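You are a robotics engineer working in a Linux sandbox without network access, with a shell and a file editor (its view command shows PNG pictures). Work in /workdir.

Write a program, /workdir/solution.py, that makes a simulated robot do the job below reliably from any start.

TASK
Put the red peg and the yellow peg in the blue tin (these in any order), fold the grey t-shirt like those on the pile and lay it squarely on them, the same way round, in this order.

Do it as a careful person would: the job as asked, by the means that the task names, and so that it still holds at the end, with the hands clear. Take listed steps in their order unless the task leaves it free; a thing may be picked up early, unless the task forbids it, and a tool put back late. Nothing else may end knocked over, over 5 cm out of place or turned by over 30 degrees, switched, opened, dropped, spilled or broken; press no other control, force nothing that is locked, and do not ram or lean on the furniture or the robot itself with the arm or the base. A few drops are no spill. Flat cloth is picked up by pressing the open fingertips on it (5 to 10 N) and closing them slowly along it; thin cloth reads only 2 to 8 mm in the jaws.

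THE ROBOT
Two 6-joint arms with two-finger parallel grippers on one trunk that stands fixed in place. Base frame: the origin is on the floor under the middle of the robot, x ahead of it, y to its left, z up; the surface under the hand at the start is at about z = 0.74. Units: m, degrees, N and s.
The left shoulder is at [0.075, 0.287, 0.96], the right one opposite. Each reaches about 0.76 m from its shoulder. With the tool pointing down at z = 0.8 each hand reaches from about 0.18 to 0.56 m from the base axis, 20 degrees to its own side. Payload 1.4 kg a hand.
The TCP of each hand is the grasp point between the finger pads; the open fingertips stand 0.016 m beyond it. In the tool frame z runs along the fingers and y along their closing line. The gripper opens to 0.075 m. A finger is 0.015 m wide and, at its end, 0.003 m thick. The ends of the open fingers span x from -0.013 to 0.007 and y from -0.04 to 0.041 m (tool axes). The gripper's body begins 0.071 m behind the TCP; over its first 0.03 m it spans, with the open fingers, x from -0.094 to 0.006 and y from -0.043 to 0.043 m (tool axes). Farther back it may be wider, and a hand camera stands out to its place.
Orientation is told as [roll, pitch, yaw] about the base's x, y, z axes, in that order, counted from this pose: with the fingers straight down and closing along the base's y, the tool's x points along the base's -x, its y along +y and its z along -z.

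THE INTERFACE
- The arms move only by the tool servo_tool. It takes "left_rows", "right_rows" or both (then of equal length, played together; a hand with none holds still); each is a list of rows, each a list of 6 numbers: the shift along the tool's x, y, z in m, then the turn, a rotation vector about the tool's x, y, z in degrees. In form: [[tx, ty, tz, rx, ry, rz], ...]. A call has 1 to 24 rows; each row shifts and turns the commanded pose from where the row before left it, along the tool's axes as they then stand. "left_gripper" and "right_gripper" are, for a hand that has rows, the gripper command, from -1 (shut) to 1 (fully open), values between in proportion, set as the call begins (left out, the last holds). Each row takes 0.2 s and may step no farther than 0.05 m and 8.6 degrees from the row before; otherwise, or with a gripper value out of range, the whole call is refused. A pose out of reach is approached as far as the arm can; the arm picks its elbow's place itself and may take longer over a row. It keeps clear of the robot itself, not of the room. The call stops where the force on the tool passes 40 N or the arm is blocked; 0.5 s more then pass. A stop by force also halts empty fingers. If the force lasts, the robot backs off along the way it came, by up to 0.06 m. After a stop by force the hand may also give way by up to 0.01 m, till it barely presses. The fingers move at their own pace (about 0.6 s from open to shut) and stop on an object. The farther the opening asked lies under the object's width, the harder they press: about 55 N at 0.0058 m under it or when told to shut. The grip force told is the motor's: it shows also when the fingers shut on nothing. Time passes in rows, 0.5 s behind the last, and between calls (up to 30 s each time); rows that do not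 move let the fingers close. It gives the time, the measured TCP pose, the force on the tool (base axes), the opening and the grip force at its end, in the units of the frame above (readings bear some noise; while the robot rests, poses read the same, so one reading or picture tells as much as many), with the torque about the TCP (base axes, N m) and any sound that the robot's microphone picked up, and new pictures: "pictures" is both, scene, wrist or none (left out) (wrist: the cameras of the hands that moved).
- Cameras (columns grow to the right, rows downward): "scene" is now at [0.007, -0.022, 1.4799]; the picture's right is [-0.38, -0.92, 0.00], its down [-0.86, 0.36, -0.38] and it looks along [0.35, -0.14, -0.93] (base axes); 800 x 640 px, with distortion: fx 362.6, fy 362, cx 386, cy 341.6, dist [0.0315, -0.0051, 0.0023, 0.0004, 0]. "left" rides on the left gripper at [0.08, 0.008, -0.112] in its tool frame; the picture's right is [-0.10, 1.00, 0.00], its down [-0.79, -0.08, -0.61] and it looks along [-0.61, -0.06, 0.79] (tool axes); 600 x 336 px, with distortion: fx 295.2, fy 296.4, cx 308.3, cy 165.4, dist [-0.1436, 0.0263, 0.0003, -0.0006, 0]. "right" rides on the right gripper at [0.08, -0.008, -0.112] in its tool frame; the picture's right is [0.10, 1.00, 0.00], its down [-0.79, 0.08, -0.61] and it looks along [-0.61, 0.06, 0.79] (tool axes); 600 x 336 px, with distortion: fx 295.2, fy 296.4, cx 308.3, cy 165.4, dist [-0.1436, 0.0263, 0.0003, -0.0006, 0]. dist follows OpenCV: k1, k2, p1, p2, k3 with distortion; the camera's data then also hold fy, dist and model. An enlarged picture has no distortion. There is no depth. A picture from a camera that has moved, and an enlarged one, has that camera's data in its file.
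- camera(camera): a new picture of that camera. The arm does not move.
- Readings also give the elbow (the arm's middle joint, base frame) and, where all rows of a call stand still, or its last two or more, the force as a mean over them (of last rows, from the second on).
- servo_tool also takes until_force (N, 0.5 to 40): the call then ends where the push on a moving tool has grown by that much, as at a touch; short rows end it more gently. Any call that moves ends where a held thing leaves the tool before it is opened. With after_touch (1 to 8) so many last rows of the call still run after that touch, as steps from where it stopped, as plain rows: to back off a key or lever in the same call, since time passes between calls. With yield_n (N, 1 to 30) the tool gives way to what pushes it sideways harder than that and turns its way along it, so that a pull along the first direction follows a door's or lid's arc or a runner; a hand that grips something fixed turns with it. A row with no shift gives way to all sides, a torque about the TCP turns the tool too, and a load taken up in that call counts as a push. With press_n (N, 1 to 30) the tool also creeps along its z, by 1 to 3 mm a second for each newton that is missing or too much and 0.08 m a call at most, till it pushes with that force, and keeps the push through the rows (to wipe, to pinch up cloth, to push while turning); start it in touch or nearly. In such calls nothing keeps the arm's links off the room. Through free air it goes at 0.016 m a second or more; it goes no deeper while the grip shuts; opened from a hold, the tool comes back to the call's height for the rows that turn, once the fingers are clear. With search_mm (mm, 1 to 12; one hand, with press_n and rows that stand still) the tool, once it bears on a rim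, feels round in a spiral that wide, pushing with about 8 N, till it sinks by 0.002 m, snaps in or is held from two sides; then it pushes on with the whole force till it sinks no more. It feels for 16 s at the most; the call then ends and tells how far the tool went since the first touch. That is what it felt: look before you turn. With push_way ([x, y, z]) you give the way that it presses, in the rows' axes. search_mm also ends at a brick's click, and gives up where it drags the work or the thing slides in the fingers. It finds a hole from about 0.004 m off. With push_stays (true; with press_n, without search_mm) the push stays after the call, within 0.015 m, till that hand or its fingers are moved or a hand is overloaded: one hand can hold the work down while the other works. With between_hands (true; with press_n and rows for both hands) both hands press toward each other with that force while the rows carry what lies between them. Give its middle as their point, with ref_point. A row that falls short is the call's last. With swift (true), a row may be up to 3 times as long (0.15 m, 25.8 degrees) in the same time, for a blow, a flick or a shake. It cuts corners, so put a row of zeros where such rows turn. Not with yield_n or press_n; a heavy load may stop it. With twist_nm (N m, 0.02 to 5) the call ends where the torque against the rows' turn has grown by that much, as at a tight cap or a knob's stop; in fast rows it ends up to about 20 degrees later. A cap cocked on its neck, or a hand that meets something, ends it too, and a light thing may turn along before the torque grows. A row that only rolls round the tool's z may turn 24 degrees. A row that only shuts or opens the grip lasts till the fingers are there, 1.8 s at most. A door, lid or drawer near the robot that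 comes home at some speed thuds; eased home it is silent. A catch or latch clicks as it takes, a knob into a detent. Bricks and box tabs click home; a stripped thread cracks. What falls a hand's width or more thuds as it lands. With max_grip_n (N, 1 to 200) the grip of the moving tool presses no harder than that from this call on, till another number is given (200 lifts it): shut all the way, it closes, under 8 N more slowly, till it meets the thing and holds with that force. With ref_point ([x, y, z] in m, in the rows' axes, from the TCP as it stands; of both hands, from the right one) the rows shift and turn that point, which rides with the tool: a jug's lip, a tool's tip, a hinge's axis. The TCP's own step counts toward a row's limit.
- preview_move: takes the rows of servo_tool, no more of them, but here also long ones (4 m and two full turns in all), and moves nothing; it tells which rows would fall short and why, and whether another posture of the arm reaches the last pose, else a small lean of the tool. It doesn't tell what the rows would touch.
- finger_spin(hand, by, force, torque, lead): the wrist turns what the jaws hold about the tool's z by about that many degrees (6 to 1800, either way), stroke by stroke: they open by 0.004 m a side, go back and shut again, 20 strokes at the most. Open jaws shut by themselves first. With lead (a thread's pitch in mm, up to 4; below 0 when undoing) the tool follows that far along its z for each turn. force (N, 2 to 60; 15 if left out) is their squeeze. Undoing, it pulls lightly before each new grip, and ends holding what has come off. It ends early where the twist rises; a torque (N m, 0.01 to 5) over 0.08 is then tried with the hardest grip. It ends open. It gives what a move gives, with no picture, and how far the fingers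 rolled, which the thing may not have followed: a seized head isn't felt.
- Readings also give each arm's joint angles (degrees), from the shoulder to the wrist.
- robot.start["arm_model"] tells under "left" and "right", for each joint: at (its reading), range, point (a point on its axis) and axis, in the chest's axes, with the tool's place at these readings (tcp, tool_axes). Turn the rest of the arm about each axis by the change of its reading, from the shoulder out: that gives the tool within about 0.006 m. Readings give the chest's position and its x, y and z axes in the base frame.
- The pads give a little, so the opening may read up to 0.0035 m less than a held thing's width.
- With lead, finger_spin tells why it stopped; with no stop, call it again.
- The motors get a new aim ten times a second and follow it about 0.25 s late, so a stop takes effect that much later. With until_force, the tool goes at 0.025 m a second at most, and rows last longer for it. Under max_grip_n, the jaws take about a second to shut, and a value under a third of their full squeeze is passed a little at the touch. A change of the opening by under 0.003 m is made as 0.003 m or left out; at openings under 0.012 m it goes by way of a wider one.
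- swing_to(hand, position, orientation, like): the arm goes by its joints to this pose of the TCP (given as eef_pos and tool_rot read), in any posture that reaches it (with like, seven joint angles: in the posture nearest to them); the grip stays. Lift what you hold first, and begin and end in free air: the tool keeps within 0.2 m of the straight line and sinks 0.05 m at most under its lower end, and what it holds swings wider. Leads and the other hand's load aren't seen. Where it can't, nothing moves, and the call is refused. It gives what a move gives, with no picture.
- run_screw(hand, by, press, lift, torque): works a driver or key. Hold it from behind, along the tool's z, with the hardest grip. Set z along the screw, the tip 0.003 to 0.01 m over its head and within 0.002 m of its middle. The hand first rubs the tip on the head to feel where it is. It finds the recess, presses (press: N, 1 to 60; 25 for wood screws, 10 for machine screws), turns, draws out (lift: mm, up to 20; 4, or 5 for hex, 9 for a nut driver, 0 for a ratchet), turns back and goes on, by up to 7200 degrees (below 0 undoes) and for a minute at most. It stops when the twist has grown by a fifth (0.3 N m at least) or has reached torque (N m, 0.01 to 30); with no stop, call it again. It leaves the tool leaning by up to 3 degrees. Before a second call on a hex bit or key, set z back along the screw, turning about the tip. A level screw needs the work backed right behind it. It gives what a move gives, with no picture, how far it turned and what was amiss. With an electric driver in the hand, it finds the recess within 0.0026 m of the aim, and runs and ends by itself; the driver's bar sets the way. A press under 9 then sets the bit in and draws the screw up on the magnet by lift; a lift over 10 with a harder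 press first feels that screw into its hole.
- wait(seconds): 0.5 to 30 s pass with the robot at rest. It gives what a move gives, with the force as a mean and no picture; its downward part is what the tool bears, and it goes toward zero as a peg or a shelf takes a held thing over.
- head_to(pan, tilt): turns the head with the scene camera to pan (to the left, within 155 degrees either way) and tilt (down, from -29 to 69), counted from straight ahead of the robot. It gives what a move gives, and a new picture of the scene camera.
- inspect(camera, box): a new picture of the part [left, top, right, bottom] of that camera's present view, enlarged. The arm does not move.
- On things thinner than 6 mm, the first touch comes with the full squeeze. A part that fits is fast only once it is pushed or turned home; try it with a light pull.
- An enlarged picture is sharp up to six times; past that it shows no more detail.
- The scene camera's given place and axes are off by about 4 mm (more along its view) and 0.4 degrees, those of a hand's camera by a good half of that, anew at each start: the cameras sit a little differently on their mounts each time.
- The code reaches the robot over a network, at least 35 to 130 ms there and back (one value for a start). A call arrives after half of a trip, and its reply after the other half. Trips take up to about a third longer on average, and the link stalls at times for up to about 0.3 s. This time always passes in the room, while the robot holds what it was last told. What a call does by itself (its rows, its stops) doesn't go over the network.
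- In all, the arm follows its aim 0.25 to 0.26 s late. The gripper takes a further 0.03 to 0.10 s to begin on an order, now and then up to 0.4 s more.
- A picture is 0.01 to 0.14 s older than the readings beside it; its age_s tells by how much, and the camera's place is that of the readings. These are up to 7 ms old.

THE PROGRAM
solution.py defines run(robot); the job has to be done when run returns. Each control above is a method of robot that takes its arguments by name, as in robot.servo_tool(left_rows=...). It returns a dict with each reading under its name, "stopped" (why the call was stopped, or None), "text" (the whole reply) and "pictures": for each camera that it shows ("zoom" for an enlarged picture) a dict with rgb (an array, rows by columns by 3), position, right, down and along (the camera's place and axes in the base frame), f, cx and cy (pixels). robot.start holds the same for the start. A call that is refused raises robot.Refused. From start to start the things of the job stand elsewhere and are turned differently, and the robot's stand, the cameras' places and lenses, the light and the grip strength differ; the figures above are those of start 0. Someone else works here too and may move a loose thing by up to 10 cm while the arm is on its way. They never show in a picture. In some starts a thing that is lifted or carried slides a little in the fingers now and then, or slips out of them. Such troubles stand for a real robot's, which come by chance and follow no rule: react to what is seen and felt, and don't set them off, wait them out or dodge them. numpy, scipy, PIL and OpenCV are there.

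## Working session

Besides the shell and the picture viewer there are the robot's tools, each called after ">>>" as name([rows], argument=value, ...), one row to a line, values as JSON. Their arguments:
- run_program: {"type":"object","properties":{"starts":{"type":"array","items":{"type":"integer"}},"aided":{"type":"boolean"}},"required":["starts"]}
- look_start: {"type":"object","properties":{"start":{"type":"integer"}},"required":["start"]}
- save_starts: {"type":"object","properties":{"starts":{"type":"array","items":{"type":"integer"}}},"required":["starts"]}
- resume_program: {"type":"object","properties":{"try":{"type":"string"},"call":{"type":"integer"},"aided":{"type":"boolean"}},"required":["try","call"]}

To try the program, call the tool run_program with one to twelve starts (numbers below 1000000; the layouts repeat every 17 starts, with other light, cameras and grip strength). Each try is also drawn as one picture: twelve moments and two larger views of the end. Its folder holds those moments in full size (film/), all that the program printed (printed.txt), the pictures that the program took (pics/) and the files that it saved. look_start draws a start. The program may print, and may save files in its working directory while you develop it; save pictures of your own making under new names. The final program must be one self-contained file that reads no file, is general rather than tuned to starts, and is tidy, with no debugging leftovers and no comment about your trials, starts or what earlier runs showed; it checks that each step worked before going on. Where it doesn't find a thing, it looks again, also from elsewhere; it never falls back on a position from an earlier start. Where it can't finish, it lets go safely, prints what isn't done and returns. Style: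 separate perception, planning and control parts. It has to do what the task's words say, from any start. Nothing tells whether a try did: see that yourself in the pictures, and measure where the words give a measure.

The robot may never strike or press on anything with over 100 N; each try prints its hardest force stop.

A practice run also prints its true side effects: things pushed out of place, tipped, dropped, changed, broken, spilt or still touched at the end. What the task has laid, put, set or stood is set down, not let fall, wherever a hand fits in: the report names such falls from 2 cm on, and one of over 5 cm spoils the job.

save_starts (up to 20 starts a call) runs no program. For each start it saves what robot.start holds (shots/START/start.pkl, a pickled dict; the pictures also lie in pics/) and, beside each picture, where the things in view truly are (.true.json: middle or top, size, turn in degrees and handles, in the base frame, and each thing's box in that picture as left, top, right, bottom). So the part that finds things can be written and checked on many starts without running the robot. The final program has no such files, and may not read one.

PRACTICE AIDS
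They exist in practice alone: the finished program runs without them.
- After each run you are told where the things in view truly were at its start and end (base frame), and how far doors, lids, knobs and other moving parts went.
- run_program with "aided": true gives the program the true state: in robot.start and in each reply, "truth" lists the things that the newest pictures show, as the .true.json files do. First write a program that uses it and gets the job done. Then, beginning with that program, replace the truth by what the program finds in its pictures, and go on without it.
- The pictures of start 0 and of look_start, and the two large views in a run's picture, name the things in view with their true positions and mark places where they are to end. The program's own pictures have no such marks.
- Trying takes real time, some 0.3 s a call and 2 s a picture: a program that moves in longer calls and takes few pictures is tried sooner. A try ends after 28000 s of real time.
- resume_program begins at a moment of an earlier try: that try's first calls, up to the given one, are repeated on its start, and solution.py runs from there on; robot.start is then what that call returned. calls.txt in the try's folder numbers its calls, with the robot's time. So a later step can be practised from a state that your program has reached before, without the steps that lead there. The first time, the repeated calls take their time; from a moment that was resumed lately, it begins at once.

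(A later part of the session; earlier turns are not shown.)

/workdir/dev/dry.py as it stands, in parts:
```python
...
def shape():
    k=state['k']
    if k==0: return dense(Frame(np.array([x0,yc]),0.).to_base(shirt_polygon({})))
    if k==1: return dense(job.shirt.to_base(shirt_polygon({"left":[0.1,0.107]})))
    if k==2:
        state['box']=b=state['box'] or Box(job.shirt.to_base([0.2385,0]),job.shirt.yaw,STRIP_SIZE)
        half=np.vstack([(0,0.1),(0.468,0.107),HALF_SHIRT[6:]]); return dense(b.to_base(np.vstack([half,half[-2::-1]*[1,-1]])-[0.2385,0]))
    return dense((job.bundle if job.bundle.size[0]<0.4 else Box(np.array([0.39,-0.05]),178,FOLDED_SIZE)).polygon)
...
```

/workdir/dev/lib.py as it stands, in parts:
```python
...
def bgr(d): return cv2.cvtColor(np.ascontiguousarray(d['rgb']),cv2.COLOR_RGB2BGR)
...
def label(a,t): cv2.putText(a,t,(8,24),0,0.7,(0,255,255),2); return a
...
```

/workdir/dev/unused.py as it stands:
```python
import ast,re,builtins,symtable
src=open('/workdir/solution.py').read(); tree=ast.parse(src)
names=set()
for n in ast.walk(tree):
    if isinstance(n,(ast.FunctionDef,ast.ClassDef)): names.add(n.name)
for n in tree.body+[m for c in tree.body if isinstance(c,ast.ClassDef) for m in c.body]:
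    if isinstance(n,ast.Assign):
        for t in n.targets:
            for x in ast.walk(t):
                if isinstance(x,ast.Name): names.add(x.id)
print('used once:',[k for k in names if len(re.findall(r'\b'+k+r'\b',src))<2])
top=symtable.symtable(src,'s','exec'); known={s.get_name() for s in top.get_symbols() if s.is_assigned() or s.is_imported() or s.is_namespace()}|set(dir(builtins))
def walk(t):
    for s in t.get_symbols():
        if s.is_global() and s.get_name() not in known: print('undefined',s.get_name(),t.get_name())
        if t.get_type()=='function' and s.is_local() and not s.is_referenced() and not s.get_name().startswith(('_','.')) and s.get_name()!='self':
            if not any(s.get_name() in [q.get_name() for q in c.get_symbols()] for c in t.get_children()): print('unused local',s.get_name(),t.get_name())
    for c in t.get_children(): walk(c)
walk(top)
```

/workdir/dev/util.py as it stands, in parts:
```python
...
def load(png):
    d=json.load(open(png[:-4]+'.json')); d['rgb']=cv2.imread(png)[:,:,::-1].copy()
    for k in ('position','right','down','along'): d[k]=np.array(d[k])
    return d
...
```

View /workdir/tmp/a.png

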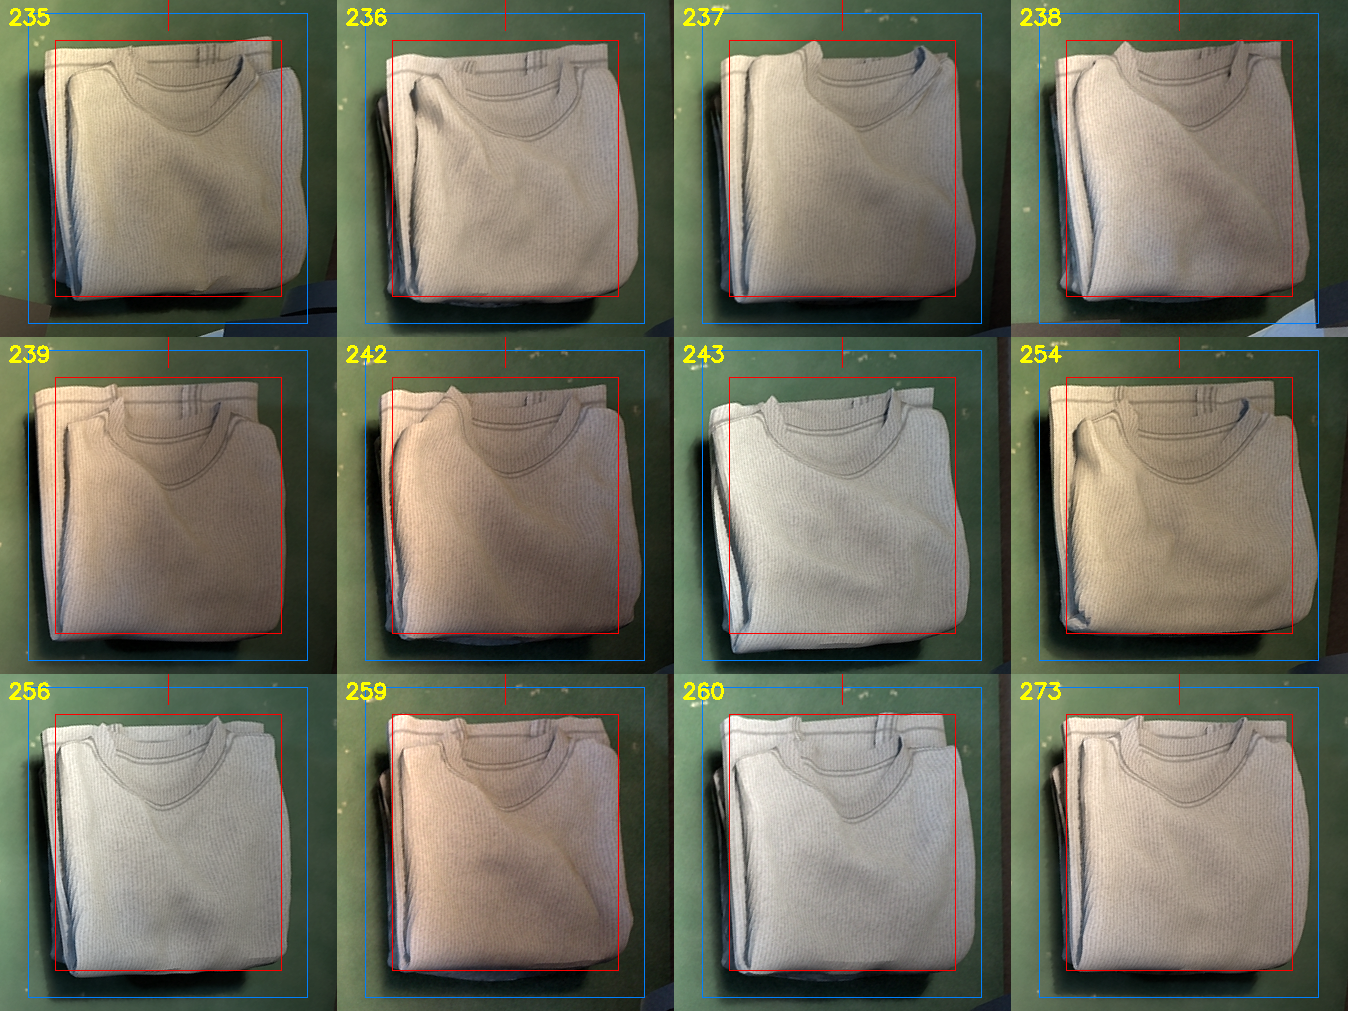

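>>> run_program(starts=[240,241,244,245,246,264,265,249,250,251,257,262])

```text
start 240: the program ran to its end; ended at 432 s after 267 calls; force stops 0; side effects: none; picture: runs/069_start240/film.png
truly, at the start (base frame, m): red peg middle [0.373, 0.106, 0.748], turned -114.0 degrees; peg tin top [0.744, 0.129, 0.744], turned -102.0 degrees; yellow peg middle [0.466, 0.129, 0.748], turned -73.0 degrees; grey t-shirt middle [0.494, -0.13, 0.742], its own corners (two of the hem, then the upper outer ends) [[0.234, -0.312, 0.742], [0.234, 0.052, 0.743], [0.621, 0.145, 0.743], [0.621, -0.405, 0.743]], the middle of its top edge [0.718, -0.13, 0.742], 100% lying open; hessian middle [0.382, 0.384, 0.759], its own corners [[0.364, 0.493, 0.743], [0.396, 0.396, 0.743], [0.467, 0.286, 0.743], [0.279, 0.369, 0.743]], 35% lying open; short fence middle [0.58, 0.42, 0.758], turned -90.0 degrees; folded grey t-shirt middle [0.404, -0.501, 0.771], turned -93.0 degrees
truly, at the end (base frame, m): red peg middle [0.753, 0.152, 0.752], turned -21.0 degrees; peg tin top [0.743, 0.132, 0.744], turned -104.0 degrees; yellow peg middle [0.748, 0.125, 0.752], turned -17.0 degrees; grey t-shirt middle [0.389, -0.493, 0.793], its own corners (two of the hem, then the upper outer ends) [[0.506, -0.483, 0.792], [0.508, -0.548, 0.796], [0.397, -0.431, 0.8], [0.411, -0.528, 0.786]], the middle of its top edge [0.499, -0.498, 0.788], 27% lying open; hessian middle [0.382, 0.384, 0.759], its own corners [[0.364, 0.493, 0.743], [0.396, 0.396, 0.743], [0.467, 0.286, 0.743], [0.279, 0.369, 0.743]], 35% lying open; folded grey t-shirt middle [0.404, -0.501, 0.771], turned -93.0 degrees; folded grey t-shirt middle [0.413, -0.512, 0.75], turned -96.0 degrees; short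 fence middle [0.58, 0.42, 0.758], turned -90.0 degrees
While trying to fold its shoulders over: the shirt slipped out of the right hand.
Not done: the shirt lies on the pile, but it is not folded neatly.

start 241: the program ran to its end; ended at 384 s after 232 calls; force stops 0; side effects: none; picture: runs/069_start241/film.png
truly, at the start (base frame, m): red peg middle [0.313, 0.151, 0.748], turned -85.0 degrees; yellow peg middle [0.406, 0.149, 0.748], turned -92.0 degrees; grey t-shirt middle [0.444, -0.08, 0.742], its own corners (two of the hem, then the upper outer ends) [[0.184, -0.262, 0.742], [0.184, 0.102, 0.743], [0.571, 0.195, 0.743], [0.571, -0.355, 0.743]], the middle of its top edge [0.668, -0.08, 0.742], 100% lying open; hessian middle [0.332, 0.434, 0.759], its own corners [[0.314, 0.543, 0.743], [0.346, 0.446, 0.743], [0.417, 0.336, 0.743], [0.229, 0.419, 0.743]], 35% lying open; blue tin middle [0.655, 0.287, 0.757], turned -95.0 degrees; short fence middle [0.53, 0.47, 0.758], turned -90.0 degrees
truly, at the end (base frame, m): red peg middle [0.651, 0.303, 0.752], turned -3.0 degrees; peg tin top [0.654, 0.287, 0.744], turned -95.0 degrees; yellow peg middle [0.648, 0.275, 0.752], turned -3.0 degrees; grey t-shirt middle [0.326, -0.453, 0.793], its own corners (two of the hem, then the upper outer ends) [[0.457, -0.405, 0.79], [0.457, -0.492, 0.794], [0.323, -0.421, 0.799], [0.297, -0.429, 0.786]], the middle of its top edge [0.43, -0.451, 0.787], 30% lying open; hessian middle [0.332, 0.434, 0.759], its own corners [[0.314, 0.543, 0.743], [0.346, 0.446, 0.743], [0.417, 0.336, 0.743], [0.229, 0.419, 0.743]], 35% lying open; folded grey t-shirt middle [0.34, -0.455, 0.771], turned -88.0 degrees; folded grey t-shirt middle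 [0.349, -0.461, 0.75], turned -91.0 degrees; short fence middle [0.53, 0.47, 0.758], turned -90.0 degrees; short fence middle [0.58, 0.47, 0.758], turned -90.0 degrees

start 244: the program ran to its end; ended at 423 s after 242 calls; force stops 0; side effects: none; picture: runs/069_start244/film.png
truly, at the start (base frame, m): red peg middle [0.344, 0.055, 0.748], turned -80.0 degrees; peg tin top [0.644, 0.169, 0.744], turned -77.0 degrees; yellow peg middle [0.417, 0.078, 0.748], turned -73.0 degrees; grey t-shirt middle [0.444, -0.18, 0.742], its own corners (two of the hem, then the upper outer ends) [[0.184, -0.362, 0.742], [0.184, 0.002, 0.743], [0.571, 0.095, 0.743], [0.571, -0.455, 0.743]], the middle of its top edge [0.668, -0.18, 0.742], 100% lying open; hessian middle [0.332, 0.334, 0.759], its own corners [[0.314, 0.443, 0.743], [0.346, 0.346, 0.743], [0.417, 0.236, 0.743], [0.229, 0.319, 0.743]], 35% lying open; short fence middle [0.53, 0.37, 0.758], turned -90.0 degrees; blue tin middle [0.644, 0.169, 0.757], turned -77.0 degrees; short fence middle [0.58, 0.37, 0.758], turned -90.0 degrees
truly, at the end (base frame, m): red peg middle [0.637, 0.183, 0.752], turned 16.0 degrees; peg tin top [0.644, 0.169, 0.744], turned -76.0 degrees; yellow peg middle [0.647, 0.153, 0.752], turned 13.0 degrees; grey t-shirt middle [0.312, -0.55, 0.793], its own corners (two of the hem, then the upper outer ends) [[0.451, -0.536, 0.792], [0.426, -0.622, 0.794], [0.311, -0.516, 0.808], [0.31, -0.545, 0.787]], the middle of its top edge [0.416, -0.581, 0.787], 29% lying open; hessian middle [0.332, 0.334, 0.759], its own corners [[0.314, 0.443, 0.743], [0.346, 0.346, 0.743], [0.417, 0.236, 0.743], [0.229, 0.319, 0.743]], 35% lying open; folded grey t-shirt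 middle [0.33, -0.547, 0.771], turned -104.0 degrees; folded grey t-shirt middle [0.338, -0.56, 0.75], turned -107.0 degrees; short fence middle [0.53, 0.37, 0.758], turned -90.0 degrees; long fence middle [0.495, 0.635, 0.759], turned -90.0 degrees; short fence middle [0.58, 0.37, 0.758], turned -90.0 degrees; long fence middle [0.545, 0.635, 0.758], turned -90.0 degrees

start 245: the program ran to its end; ended at 424 s after 242 calls; force stops 0; side effects: none; picture: runs/069_start245/film.png
truly, at the start (base frame, m): red peg middle [0.335, 0.014, 0.748], turned -121.0 degrees; peg tin top [0.688, 0.079, 0.744], turned -115.0 degrees; yellow peg middle [0.402, 0.022, 0.748], turned -86.0 degrees; grey t-shirt middle [0.444, -0.23, 0.742], its own corners (two of the hem, then the upper outer ends) [[0.184, -0.412, 0.742], [0.184, -0.048, 0.743], [0.571, 0.045, 0.743], [0.571, -0.505, 0.743]], the middle of its top edge [0.668, -0.23, 0.742], 100% lying open; hessian middle [0.332, 0.284, 0.759], its own corners [[0.314, 0.393, 0.743], [0.346, 0.296, 0.743], [0.417, 0.186, 0.743], [0.229, 0.269, 0.743]], 35% lying open; short fence middle [0.53, 0.32, 0.758], turned -90.0 degrees; short fence middle [0.58, 0.32, 0.758], turned -90.0 degrees; blue tin middle [0.688, 0.079, 0.757], turned -115.0 degrees
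truly, at the end (base frame, m): red peg middle [0.695, 0.095, 0.752], turned -21.0 degrees; peg tin top [0.688, 0.079, 0.744], turned -115.0 degrees; yellow peg middle [0.681, 0.068, 0.752], turned -21.0 degrees; grey t-shirt middle [0.349, -0.601, 0.794], its own corners (two of the hem, then the upper outer ends) [[0.477, -0.59, 0.791], [0.464, -0.667, 0.799], [0.331, -0.574, 0.797], [0.374, -0.559, 0.791]], the middle of its top edge [0.452, -0.626, 0.787], 28% lying open; hessian middle [0.333, 0.284, 0.759], its own corners [[0.315, 0.394, 0.743], [0.346, 0.296, 0.743], [0.417, 0.186, 0.743], [0.229, 0.266, 0.743]], 35% lying open; folded grey t-shirt middle [0.359, -0.607, 0.771], turned -99.0 degrees; folded grey t-shirt middle [0.367, -0.623, 0.75], turned -101.0 degrees; long fence middle [0.495, 0.585, 0.759], turned -90.0 degrees; short fence middle [0.53, 0.32, 0.758], turned -90.0 degrees; long fence middle [0.545, 0.585, 0.758], turned -90.0 degrees; short fence middle [0.58, 0.32, 0.758], turned -90.0 degrees

start 246: the program ran to its end; ended at 424 s after 249 calls; force stops 0; side effects: none; picture: runs/069_start246/film.png
truly, at the start (base frame, m): red peg middle [0.429, 0.123, 0.748], turned -99.0 degrees; peg tin top [0.797, 0.155, 0.744], turned -57.0 degrees; yellow peg middle [0.501, 0.135, 0.748], turned -89.0 degrees; grey t-shirt middle [0.544, -0.13, 0.742], its own corners (two of the hem, then the upper outer ends) [[0.284, -0.312, 0.742], [0.284, 0.052, 0.743], [0.671, 0.145, 0.743], [0.671, -0.405, 0.743]], the middle of its top edge [0.768, -0.13, 0.742], 100% lying open; hessian middle [0.432, 0.384, 0.759], its own corners [[0.414, 0.493, 0.743], [0.446, 0.396, 0.743], [0.517, 0.286, 0.743], [0.329,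 0.369, 0.743]], 35% lying open; folded grey t-shirt middle [0.411, -0.484, 0.771], turned -96.0 degrees; folded grey t-shirt middle [0.419, -0.498, 0.75], turned -98.0 degrees; short fence middle [0.63, 0.42, 0.758], turned -90.0 degrees; short fence middle [0.68, 0.42, 0.758], turned -90.0 degrees
truly, at the end (base frame, m): red peg middle [0.785, 0.152, 0.752], turned -7.0 degrees; peg tin top [0.782, 0.151, 0.744], turned -58.0 degrees; yellow peg middle [0.76, 0.135, 0.752], turned -30.0 degrees; grey t-shirt middle [0.386, -0.473, 0.793], its own corners (two of the hem, then the upper outer ends) [[0.513, -0.469, 0.797], [0.503, -0.537, 0.793], [0.372, -0.481, 0.786], [0.336, -0.463, 0.786]], the middle of its top edge [0.501, -0.478, 0.794], 29% lying open; hessian middle [0.432, 0.384, 0.759], its own corners [[0.414, 0.493, 0.743], [0.446, 0.396, 0.743], [0.517, 0.286, 0.743], [0.329, 0.369, 0.743]], 35% lying open; folded grey t-shirt middle [0.411, -0.484, 0.771], turned -96.0 degrees; folded grey t-shirt middle [0.419, -0.498, 0.75], turned -98.0 degrees

start 264: the program ran to its end; ended at 374 s after 226 calls; force stops 0; side effects: none; picture: runs/069_start264/film.png
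truly, at the start (base frame, m): red peg middle [0.312, 0.053, 0.748], turned -75.0 degrees; peg tin top [0.662, 0.122, 0.744], turned -90.0 degrees; yellow peg middle [0.45, 0.089, 0.748], turned -84.0 degrees; grey t-shirt middle [0.444, -0.18, 0.742], its own corners (two of the hem, then the upper outer ends) [[0.184, -0.362, 0.742], [0.184, 0.002, 0.743], [0.571, 0.095, 0.743], [0.571, -0.455, 0.743]], the middle of its top edge [0.668, -0.18, 0.742], 100% lying open; hessian middle [0.332, 0.334, 0.759], its own corners [[0.314, 0.443, 0.743], [0.346, 0.346, 0.743], [0.417, 0.236, 0.743], [0.229, 0.319, 0.743]], 35% lying open; long fence middle [0.495, 0.635, 0.759], turned -90.0 degrees; short fence middle [0.53, 0.37, 0.758], turned -90.0 degrees; long fence middle [0.545, 0.635, 0.758], turned -90.0 degrees; short fence middle [0.58, 0.37, 0.758], turned -90.0 degrees; casting frame leaflet middle [0.734, 0.555, 0.873], turned -90.0 degrees
truly, at the end (base frame, m): red peg middle [0.657, 0.142, 0.752], turned 3.0 degrees; peg tin top [0.662, 0.122, 0.744], turned -90.0 degrees; yellow peg middle [0.663, 0.109, 0.752], turned 0.0 degrees; grey t-shirt middle [0.289, -0.494, 0.794], its own corners (two of the hem, then the upper outer ends) [[0.405, -0.443, 0.797], [0.411, -0.518, 0.791], [0.279, -0.469, 0.79], [0.308, -0.46, 0.797]], the middle of its top edge [0.399, -0.469, 0.788], 27% lying open; hessian middle [0.332, 0.334, 0.759], its own corners [[0.314, 0.443, 0.743], [0.346, 0.346, 0.743], [0.417, 0.236, 0.743], [0.229, 0.319, 0.743]], 35% lying open; folded grey t-shirt middle [0.304, -0.494, 0.771], turned -85.0 degrees; folded grey t-shirt middle [0.317, -0.498, 0.75], turned -88.0 degrees; short fence middle [0.53, 0.37, 0.758], turned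 -90.0 degrees; long fence middle [0.495, 0.635, 0.759], turned -90.0 degrees; short fence middle [0.58, 0.37, 0.758], turned -90.0 degrees; long fence middle [0.545, 0.635, 0.758], turned -90.0 degrees

start 265: the program ran to its end; ended at 390 s after 230 calls; force stops 0; side effects: red peg was let fall 2 cm into its place; picture: runs/069_start265/film.png
truly, at the start (base frame, m): red peg middle [0.286, 0.092, 0.748], turned 147.0 degrees; peg tin top [0.635, 0.219, 0.744], turned -109.0 degrees; yellow peg middle [0.377, 0.097, 0.748], turned -95.0 degrees; grey t-shirt middle [0.444, -0.13, 0.742], its own corners (two of the hem, then the upper outer ends) [[0.184, -0.312, 0.742], [0.184, 0.052, 0.743], [0.571, 0.145, 0.743], [0.571, -0.405, 0.743]], the middle of its top edge [0.668, -0.13, 0.742], 100% lying open; hessian middle [0.332, 0.384, 0.759], its own corners [[0.314, 0.493, 0.743], [0.346, 0.396, 0.743], [0.417, 0.286, 0.743], [0.229, 0.369, 0.743]], 35% lying open; blue tin middle [0.635, 0.219, 0.757], turned -109.0 degrees; short fence middle [0.53, 0.42, 0.758], turned -90.0 degrees; short fence middle [0.58, 0.42, 0.758], turned -90.0 degrees
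truly, at the end (base frame, m): red peg middle [0.647, 0.232, 0.752], turned 153.0 degrees; peg tin top [0.635, 0.219, 0.744], turned -109.0 degrees; yellow peg middle [0.631, 0.206, 0.752], turned -18.0 degrees; grey t-shirt middle [0.302, -0.509, 0.794], its own corners (two of the hem, then the upper outer ends) [[0.416, -0.442, 0.792], [0.43, -0.526, 0.792], [0.278, -0.478, 0.797], [0.302, -0.533, 0.793]], the middle of its top edge [0.413, -0.49, 0.787], 27% lying open; hessian middle [0.332, 0.384, 0.759], its own corners [[0.314, 0.493, 0.743], [0.346, 0.396, 0.743], [0.417, 0.286, 0.743], [0.229, 0.369, 0.743]], 35% lying open; folded grey t-shirt middle [0.322, -0.505, 0.771], turned -80.0 degrees; folded grey t-shirt middle [0.336, -0.504, 0.75], turned -83.0 degrees; short fence middle [0.53, 0.42, 0.758], turned -90.0 degrees; short fence middle [0.58, 0.42, 0.758], turned -90.0 degrees; long fence middle [0.495, 0.685, 0.759], turned -90.0 degrees

start 249: the program ran to its end; ended at 384 s after 233 calls; force stops 0; side effects: none; picture: runs/069_start249/film.png
truly, at the start (base frame, m): red peg middle [0.355, 0.135, 0.748], turned -117.0 degrees; peg tin top [0.729, 0.19, 0.744], turned -74.0 degrees; yellow peg middle [0.467, 0.122, 0.748], turned -110.0 degrees; grey t-shirt middle [0.494, -0.13, 0.742], its own corners (two of the hem, then the upper outer ends) [[0.234, -0.312, 0.742], [0.234, 0.052, 0.743], [0.621, 0.145, 0.743], [0.621, -0.405, 0.743]], the middle of its top edge [0.718, -0.13, 0.742], 100% lying open; hessian middle [0.382, 0.384, 0.759], its own corners [[0.364, 0.493, 0.743], [0.396, 0.396, 0.743], [0.467, 0.286, 0.743], [0.279, 0.369, 0.743]], 35% lying open; folded grey t-shirt middle [0.38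, -0.502, 0.771], turned -96.0 degrees; folded grey t-shirt middle [0.389, -0.516, 0.75], turned -99.0 degrees
truly, at the end (base frame, m): red peg middle [0.719, 0.21, 0.752], turned -166.0 degrees; peg tin top [0.729, 0.191, 0.744], turned -75.0 degrees; yellow peg middle [0.74, 0.183, 0.752], turned 10.0 degrees; grey t-shirt middle [0.367, -0.503, 0.793], its own corners (two of the hem, then the upper outer ends) [[0.494, -0.471, 0.797], [0.488, -0.542, 0.792], [0.365, -0.464, 0.797], [0.374, -0.534, 0.789]], the middle of its top edge [0.478, -0.504, 0.787], 27% lying open; hessian middle [0.382, 0.384, 0.759], its own corners [[0.364, 0.493, 0.743], [0.396, 0.396, 0.743], [0.467, 0.286, 0.743], [0.279, 0.369, 0.743]], 35% lying open; folded grey t-shirt middle [0.38, -0.502, 0.771], turned -96.0 degrees; folded grey t-shirt middle [0.389, -0.516, 0.75], turned -99.0 degrees; short fence middle [0.58, 0.42, 0.758], turned -90.0 degrees

start 250: the program ran to its end; ended at 377 s after 231 calls; force stops 0; side effects: none; picture: runs/069_start250/film.png
truly, at the start (base frame, m): red peg middle [0.316, 0.176, 0.748], turned -164.0 degrees; peg tin top [0.668, 0.206, 0.744], turned -114.0 degrees; yellow peg middle [0.539, 0.223, 0.748], turned -51.0 degrees; grey t-shirt middle [0.444, -0.13, 0.742], its own corners (two of the hem, then the upper outer ends) [[0.184, -0.312, 0.742], [0.184, 0.052, 0.743], [0.571, 0.145, 0.743], [0.571, -0.405, 0.743]], the middle of its top edge [0.668, -0.13, 0.742], 100% lying open; hessian middle [0.332, 0.384, 0.759], its own corners [[0.314, 0.493, 0.743], [0.346, 0.396, 0.743], [0.417, 0.286, 0.743], [0.229, 0.369, 0.743]], 35% lying open; short fence middle [0.53, 0.42, 0.758], turned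 -90.0 degrees; blue tin middle [0.668, 0.206, 0.757], turned -114.0 degrees; short fence middle [0.58, 0.42, 0.758], turned -90.0 degrees
truly, at the end (base frame, m): red peg middle [0.674, 0.223, 0.752], turned 157.0 degrees; peg tin top [0.668, 0.206, 0.744], turned -114.0 degrees; yellow peg middle [0.66, 0.197, 0.752], turned -24.0 degrees; grey t-shirt middle [0.326, -0.52, 0.794], its own corners (two of the hem, then the upper outer ends) [[0.44, -0.465, 0.791], [0.458, -0.53, 0.799], [0.317, -0.552, 0.787], [0.316, -0.517, 0.792]], the middle of its top edge [0.429, -0.496, 0.787], 28% lying open; hessian middle [0.332, 0.384, 0.759], its own corners [[0.314, 0.493, 0.743], [0.346, 0.396, 0.743], [0.417, 0.286, 0.743], [0.229, 0.369, 0.743]], 35% lying open; folded grey t-shirt middle [0.341, -0.513, 0.771], turned -79.0 degrees; folded grey t-shirt middle [0.355, -0.512, 0.75], turned -82.0 degrees; short fence middle [0.53, 0.42, 0.758], turned -90.0 degrees; short fence middle [0.58, 0.42, 0.758], turned -90.0 degrees; long fence middle [0.495, 0.685, 0.759], turned -90.0 degrees

start 251: the program ran to its end; ended at 413 s after 259 calls; force stops 0; side effects: none; picture: runs/069_start251/film.png
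truly, at the start (base frame, m): red peg middle [0.319, 0.139, 0.748], turned -24.0 degrees; peg tin top [0.698, 0.186, 0.744], turned -85.0 degrees; yellow peg middle [0.423, 0.103, 0.748], turned -78.0 degrees; grey t-shirt middle [0.494, -0.13, 0.742], its own corners (two of the hem, then the upper outer ends) [[0.234, -0.312, 0.742], [0.234, 0.052, 0.743], [0.621, 0.145, 0.743], [0.621, -0.405, 0.743]], the middle of its top edge [0.718, -0.13, 0.742], 100% lying open; hessian middle [0.382, 0.384, 0.759], its own corners [[0.364, 0.493, 0.743], [0.396, 0.396, 0.743], [0.467, 0.286, 0.743], [0.279, 0.369, 0.743]], 35% lying open; short fence middle [0.58, 0.42, 0.758], turned -90.0 degrees; short fence middle [0.63, 0.42, 0.758], turned -90.0 degrees; blue tin middle [0.698, 0.186, 0.757], turned -85.0 degrees
truly, at the end (base frame, m): red peg middle [0.691, 0.208, 0.752], turned 6.0 degrees; peg tin top [0.7, 0.186, 0.744], turned -85.0 degrees; yellow peg middle [0.694, 0.173, 0.752], turned 4.0 degrees; grey t-shirt middle [0.407, -0.508, 0.793], its own corners (two of the hem, then the upper outer ends) [[0.527, -0.475, 0.795], [0.53, -0.55, 0.792], [0.41, -0.455, 0.797], [0.424, -0.495, 0.786]], the middle of its top edge [0.517, -0.509, 0.787], 28% lying open; hessian middle [0.382, 0.384, 0.759], its own corners [[0.364, 0.493, 0.743], [0.396, 0.396, 0.743], [0.467, 0.286, 0.743], [0.279, 0.369, 0.743]], 35% lying open; folded grey t-shirt middle [0.419, -0.514, 0.771], turned -91.0 degrees; short fence middle [0.58, 0.42, 0.758], turned -90.0 degrees; folded grey t-shirt middle [0.428, -0.524, 0.75], turned -94.0 degrees

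start 257: the program ran to its end; ended at 389 s after 237 calls; force stops 0; side effects: none; picture: runs/069_start257/film.png
truly, at the start (base frame, m): red peg middle [0.373, 0.106, 0.748], turned -114.0 degrees; peg tin top [0.744, 0.129, 0.744], turned -102.0 degrees; yellow peg middle [0.466, 0.129, 0.748], turned -73.0 degrees; grey t-shirt middle [0.494, -0.13, 0.742], its own corners (two of the hem, then the upper outer ends) [[0.234, -0.312, 0.742], [0.234, 0.052, 0.743], [0.621, 0.145, 0.743], [0.621, -0.405, 0.743]], the middle of its top edge [0.718, -0.13, 0.742], 100% lying open; hessian middle [0.382, 0.384, 0.759], its own corners [[0.364, 0.493, 0.743], [0.396, 0.396, 0.743], [0.467, 0.286, 0.743], [0.279, 0.369, 0.743]], 35% lying open; short fence middle [0.58, 0.42, 0.758], turned -90.0 degrees; short fence middle [0.63, 0.42, 0.758], turned -90.0 degrees; blue tin middle [0.744, 0.129, 0.757], turned -102.0 degrees
truly, at the end (base frame, m): red peg middle [0.756, 0.148, 0.752], turned -11.0 degrees; peg tin top [0.744, 0.129, 0.744], turned -102.0 degrees; yellow peg middle [0.747, 0.119, 0.752], turned -12.0 degrees; grey t-shirt middle [0.396, -0.498, 0.792], its own corners (two of the hem, then the upper outer ends) [[0.524, -0.468, 0.791], [0.525, -0.558, 0.791], [0.386, -0.447, 0.797], [0.417, -0.453, 0.789]], the middle of its top edge [0.505, -0.495, 0.787], 30% lying open; hessian middle [0.382, 0.384, 0.759], its own corners [[0.364, 0.493, 0.743], [0.396, 0.396, 0.743], [0.467, 0.286, 0.743], [0.279, 0.369, 0.743]], 35% lying open; folded grey t-shirt middle [0.404, -0.501, 0.771], turned -93.0 degrees; folded grey t-shirt middle [0.413, -0.512, 0.75], turned -96.0 degrees; short fence middle [0.58, 0.42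, 0.758], turned -90.0 degrees

start 262: the program ran to its end; ended at 435 s after 241 calls; force stops 0; side effects: none; picture: runs/069_start262/film.png
truly, at the start (base frame, m): red peg middle [0.335, 0.014, 0.748], turned -121.0 degrees; peg tin top [0.688, 0.079, 0.744], turned -115.0 degrees; yellow peg middle [0.402, 0.022, 0.748], turned -86.0 degrees; grey t-shirt middle [0.444, -0.23, 0.742], its own corners (two of the hem, then the upper outer ends) [[0.184, -0.412, 0.742], [0.184, -0.048, 0.743], [0.571, 0.045, 0.743], [0.571, -0.505, 0.743]], the middle of its top edge [0.668, -0.23, 0.742], 100% lying open; hessian middle [0.332, 0.284, 0.759], its own corners [[0.314, 0.393, 0.743], [0.346, 0.296, 0.743], [0.417, 0.186, 0.743], [0.229, 0.269, 0.743]], 35% lying open; short fence middle [0.53, 0.32, 0.758], turned -90.0 degrees; short fence middle [0.58, 0.32, 0.758], turned -90.0 degrees; blue tin middle [0.688, 0.079, 0.757], turned -115.0 degrees
truly, at the end (base frame, m): red peg middle [0.696, 0.094, 0.752], turned -22.0 degrees; peg tin top [0.688, 0.079, 0.744], turned -115.0 degrees; yellow peg middle [0.686, 0.064, 0.752], turned -20.0 degrees; grey t-shirt middle [0.349, -0.602, 0.793], its own corners (two of the hem, then the upper outer ends) [[0.472, -0.58, 0.791], [0.462, -0.667, 0.795], [0.372, -0.561, 0.799], [0.374, -0.633, 0.786]], the middle of its top edge [0.455, -0.63, 0.787], 28% lying open; hessian middle [0.333, 0.284, 0.759], its own corners [[0.315, 0.394, 0.743], [0.346, 0.296, 0.743], [0.417, 0.186, 0.743], [0.229, 0.269, 0.743]], 35% lying open; folded grey t-shirt middle [0.359, -0.607, 0.771], turned -99.0 degrees; folded grey t-shirt middle [0.367, -0.623, 0.75], turned -101.0 degrees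; long fence middle [0.495, 0.585, 0.759], turned -90.0 degrees; short fence middle [0.53, 0.32, 0.758], turned -90.0 degrees; long fence middle [0.545, 0.585, 0.758], turned -90.0 degrees; short fence middle [0.58, 0.32, 0.758], turned -90.0 degrees
```

```bash
cd /workdir && python dev/ends.py '069_start*' | cut -c1-60
```

```text
240 pile seen-true [ 10. -12.] -1.6 | While trying to fold i
241 pile seen-true [4. 2.] -1.6 | 
244 pile seen-true [ 2. -0.] -1.5 | 
245 pile seen-true [8. 0.] -1.6 | 
246 pile seen-true [-0. -8.] -1.6 | 
249 pile seen-true [10. -4.] -1.2 | 
250 pile seen-true [ 8. -1.] -1.7 | 
251 pile seen-true [ 3. -7.] -2.0 | 
257 pile seen-true [ 14. -14.] -1.6 | 
262 pile seen-true [-0.  3.] -1.4 | 
264 pile seen-true [ 5. -8.] -2.1 | 
265 pile seen-true [ 11. -11.] -1.9 | 
```

View /workdir/tmp/a.png

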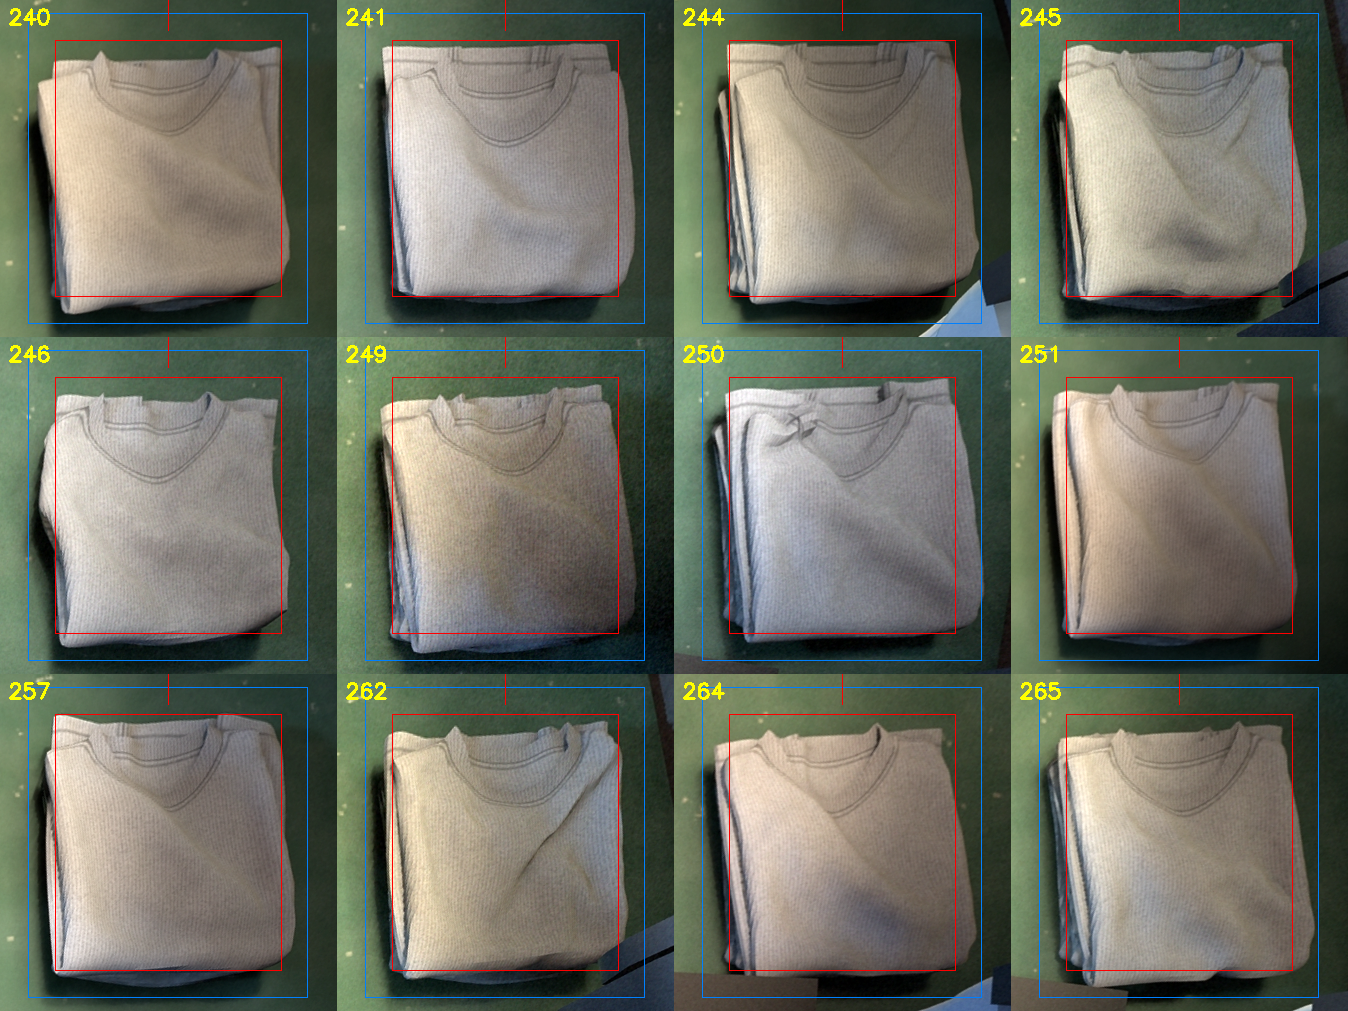

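```bash
cd /workdir && python dev/before.py beside '069_start240' '069_start246' '069_start250' '069_start262' && cp tmp/a.png tmp/b.png; ls runs/069_start265/pics | grep png | head -16 | tr '\n' ' '; sed -n 10,32p runs/069_start265/calls.txt | tr '\n' ';'; python - <<'EOF'
exec(open('/workdir/dev/lib.py').read())
r='runs/069_start265/'
fs=[f for f in sorted(glob.glob(r+'pics/*.png')) if 9<int(f.split('/')[-1][:3])<40]
left=[f for f in fs if 'left' in f][-1]; z=[f for f in fs if 'zoom' in f][1]
a=cv2.imread('tmp/b.png')
row=[cv2.resize(i,(int(i.shape[1]*336/i.shape[0]),336)) for i in (label(bgr(load(left)),left[-12:]),label(bgr(load(z)),z[-12:]))]
row=np.hstack(row); row=np.pad(row,((0,0),(0,max(0,a.shape[1]-row.shape[1])),(0,0)))[:,:a.shape[1]]
cv2.imwrite('tmp/a.png',np.vstack([a,row]))
EOF
```

```text
240 282_zoom.png [234. 218.] -2.3
246 267_zoom.png [231. 220.] -6.4
250 245_zoom.png [236. 213.] 9.2
262 257_zoom.png [227. 207.] -10.7
000_left.png 000_right.png 000_scene.png 003_scene.png 004_zoom.png 005_zoom.png 006_zoom.png 007_zoom.png 011_left.png 021_left.png 036_zoom.png 037_zoom.png 038_zoom.png 039_zoom.png 040_zoom.png 041_zoom.png 10 14.0 s servo_tool;11 15.4 s servo_tool;12 16.4 s servo_tool;13 17.2 s servo_tool;14 18.4 s servo_tool;15 23.2 s servo_tool;16 24.3 s wait;17 24.4 s camera;18 26.6 s servo_tool;19 27.7 s wait;20 28.5 s servo_tool;21 29.9 s servo_tool;22 31.0 s wait;23 31.8 s servo_tool;24 33.2 s servo_tool;25 34.3 s servo_tool;26 35.3 s servo_tool;27 38.1 s servo_tool;28 42.3 s servo_tool;29 42.4 s inspect;30 42.6 s inspect;31 42.7 s inspect;32 42.9 s inspect;
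```

View /workdir/tmp/a.png

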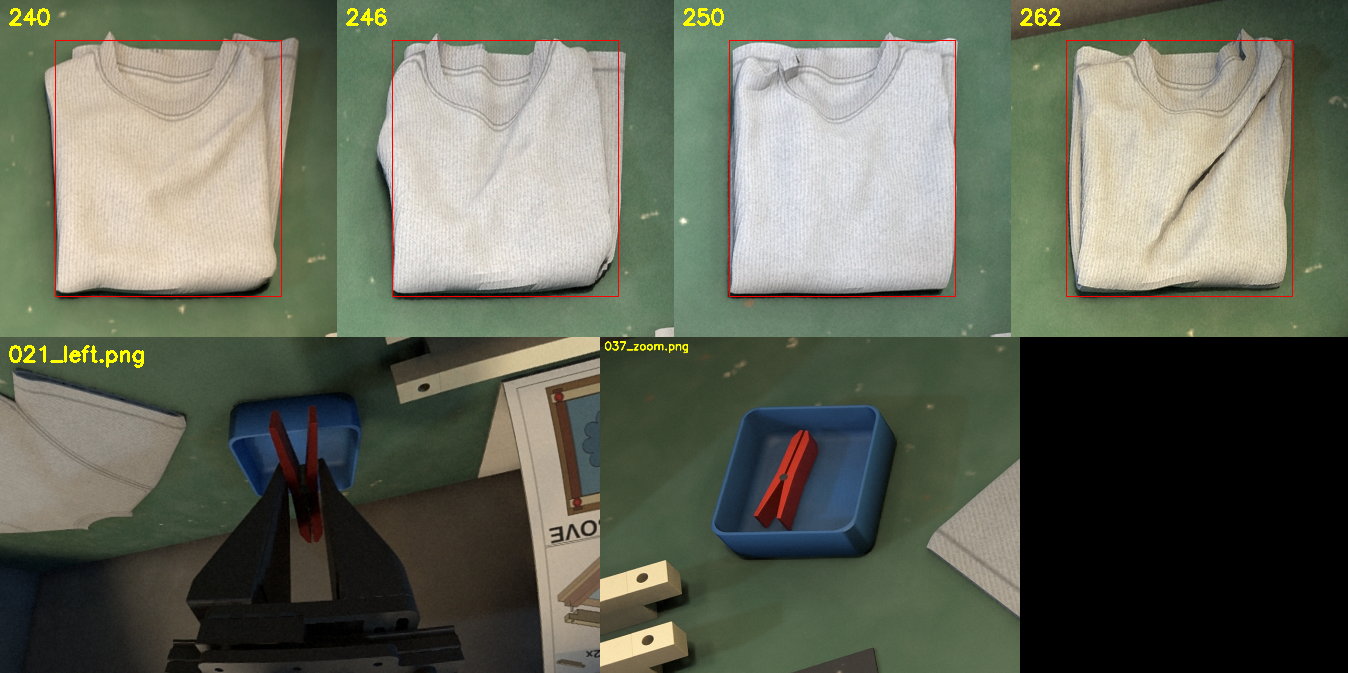

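```bash
cd /workdir && cmp solution.py runs/069_start262/solution.py && cmp solution.py runs/068_start239/solution.py && echo "same as tested"; grep -nE "open\(|pickle|truth|NOTE|PEEK|DEV|[Ss]tart [0-9]" solution.py; awk 'length>120' solution.py | wc -l; python dev/unused.py | tail -3
```

```text
same as tested
0
unused local opening push_along
unused local offsets push_along
unused local part fold_shoulders_over
```

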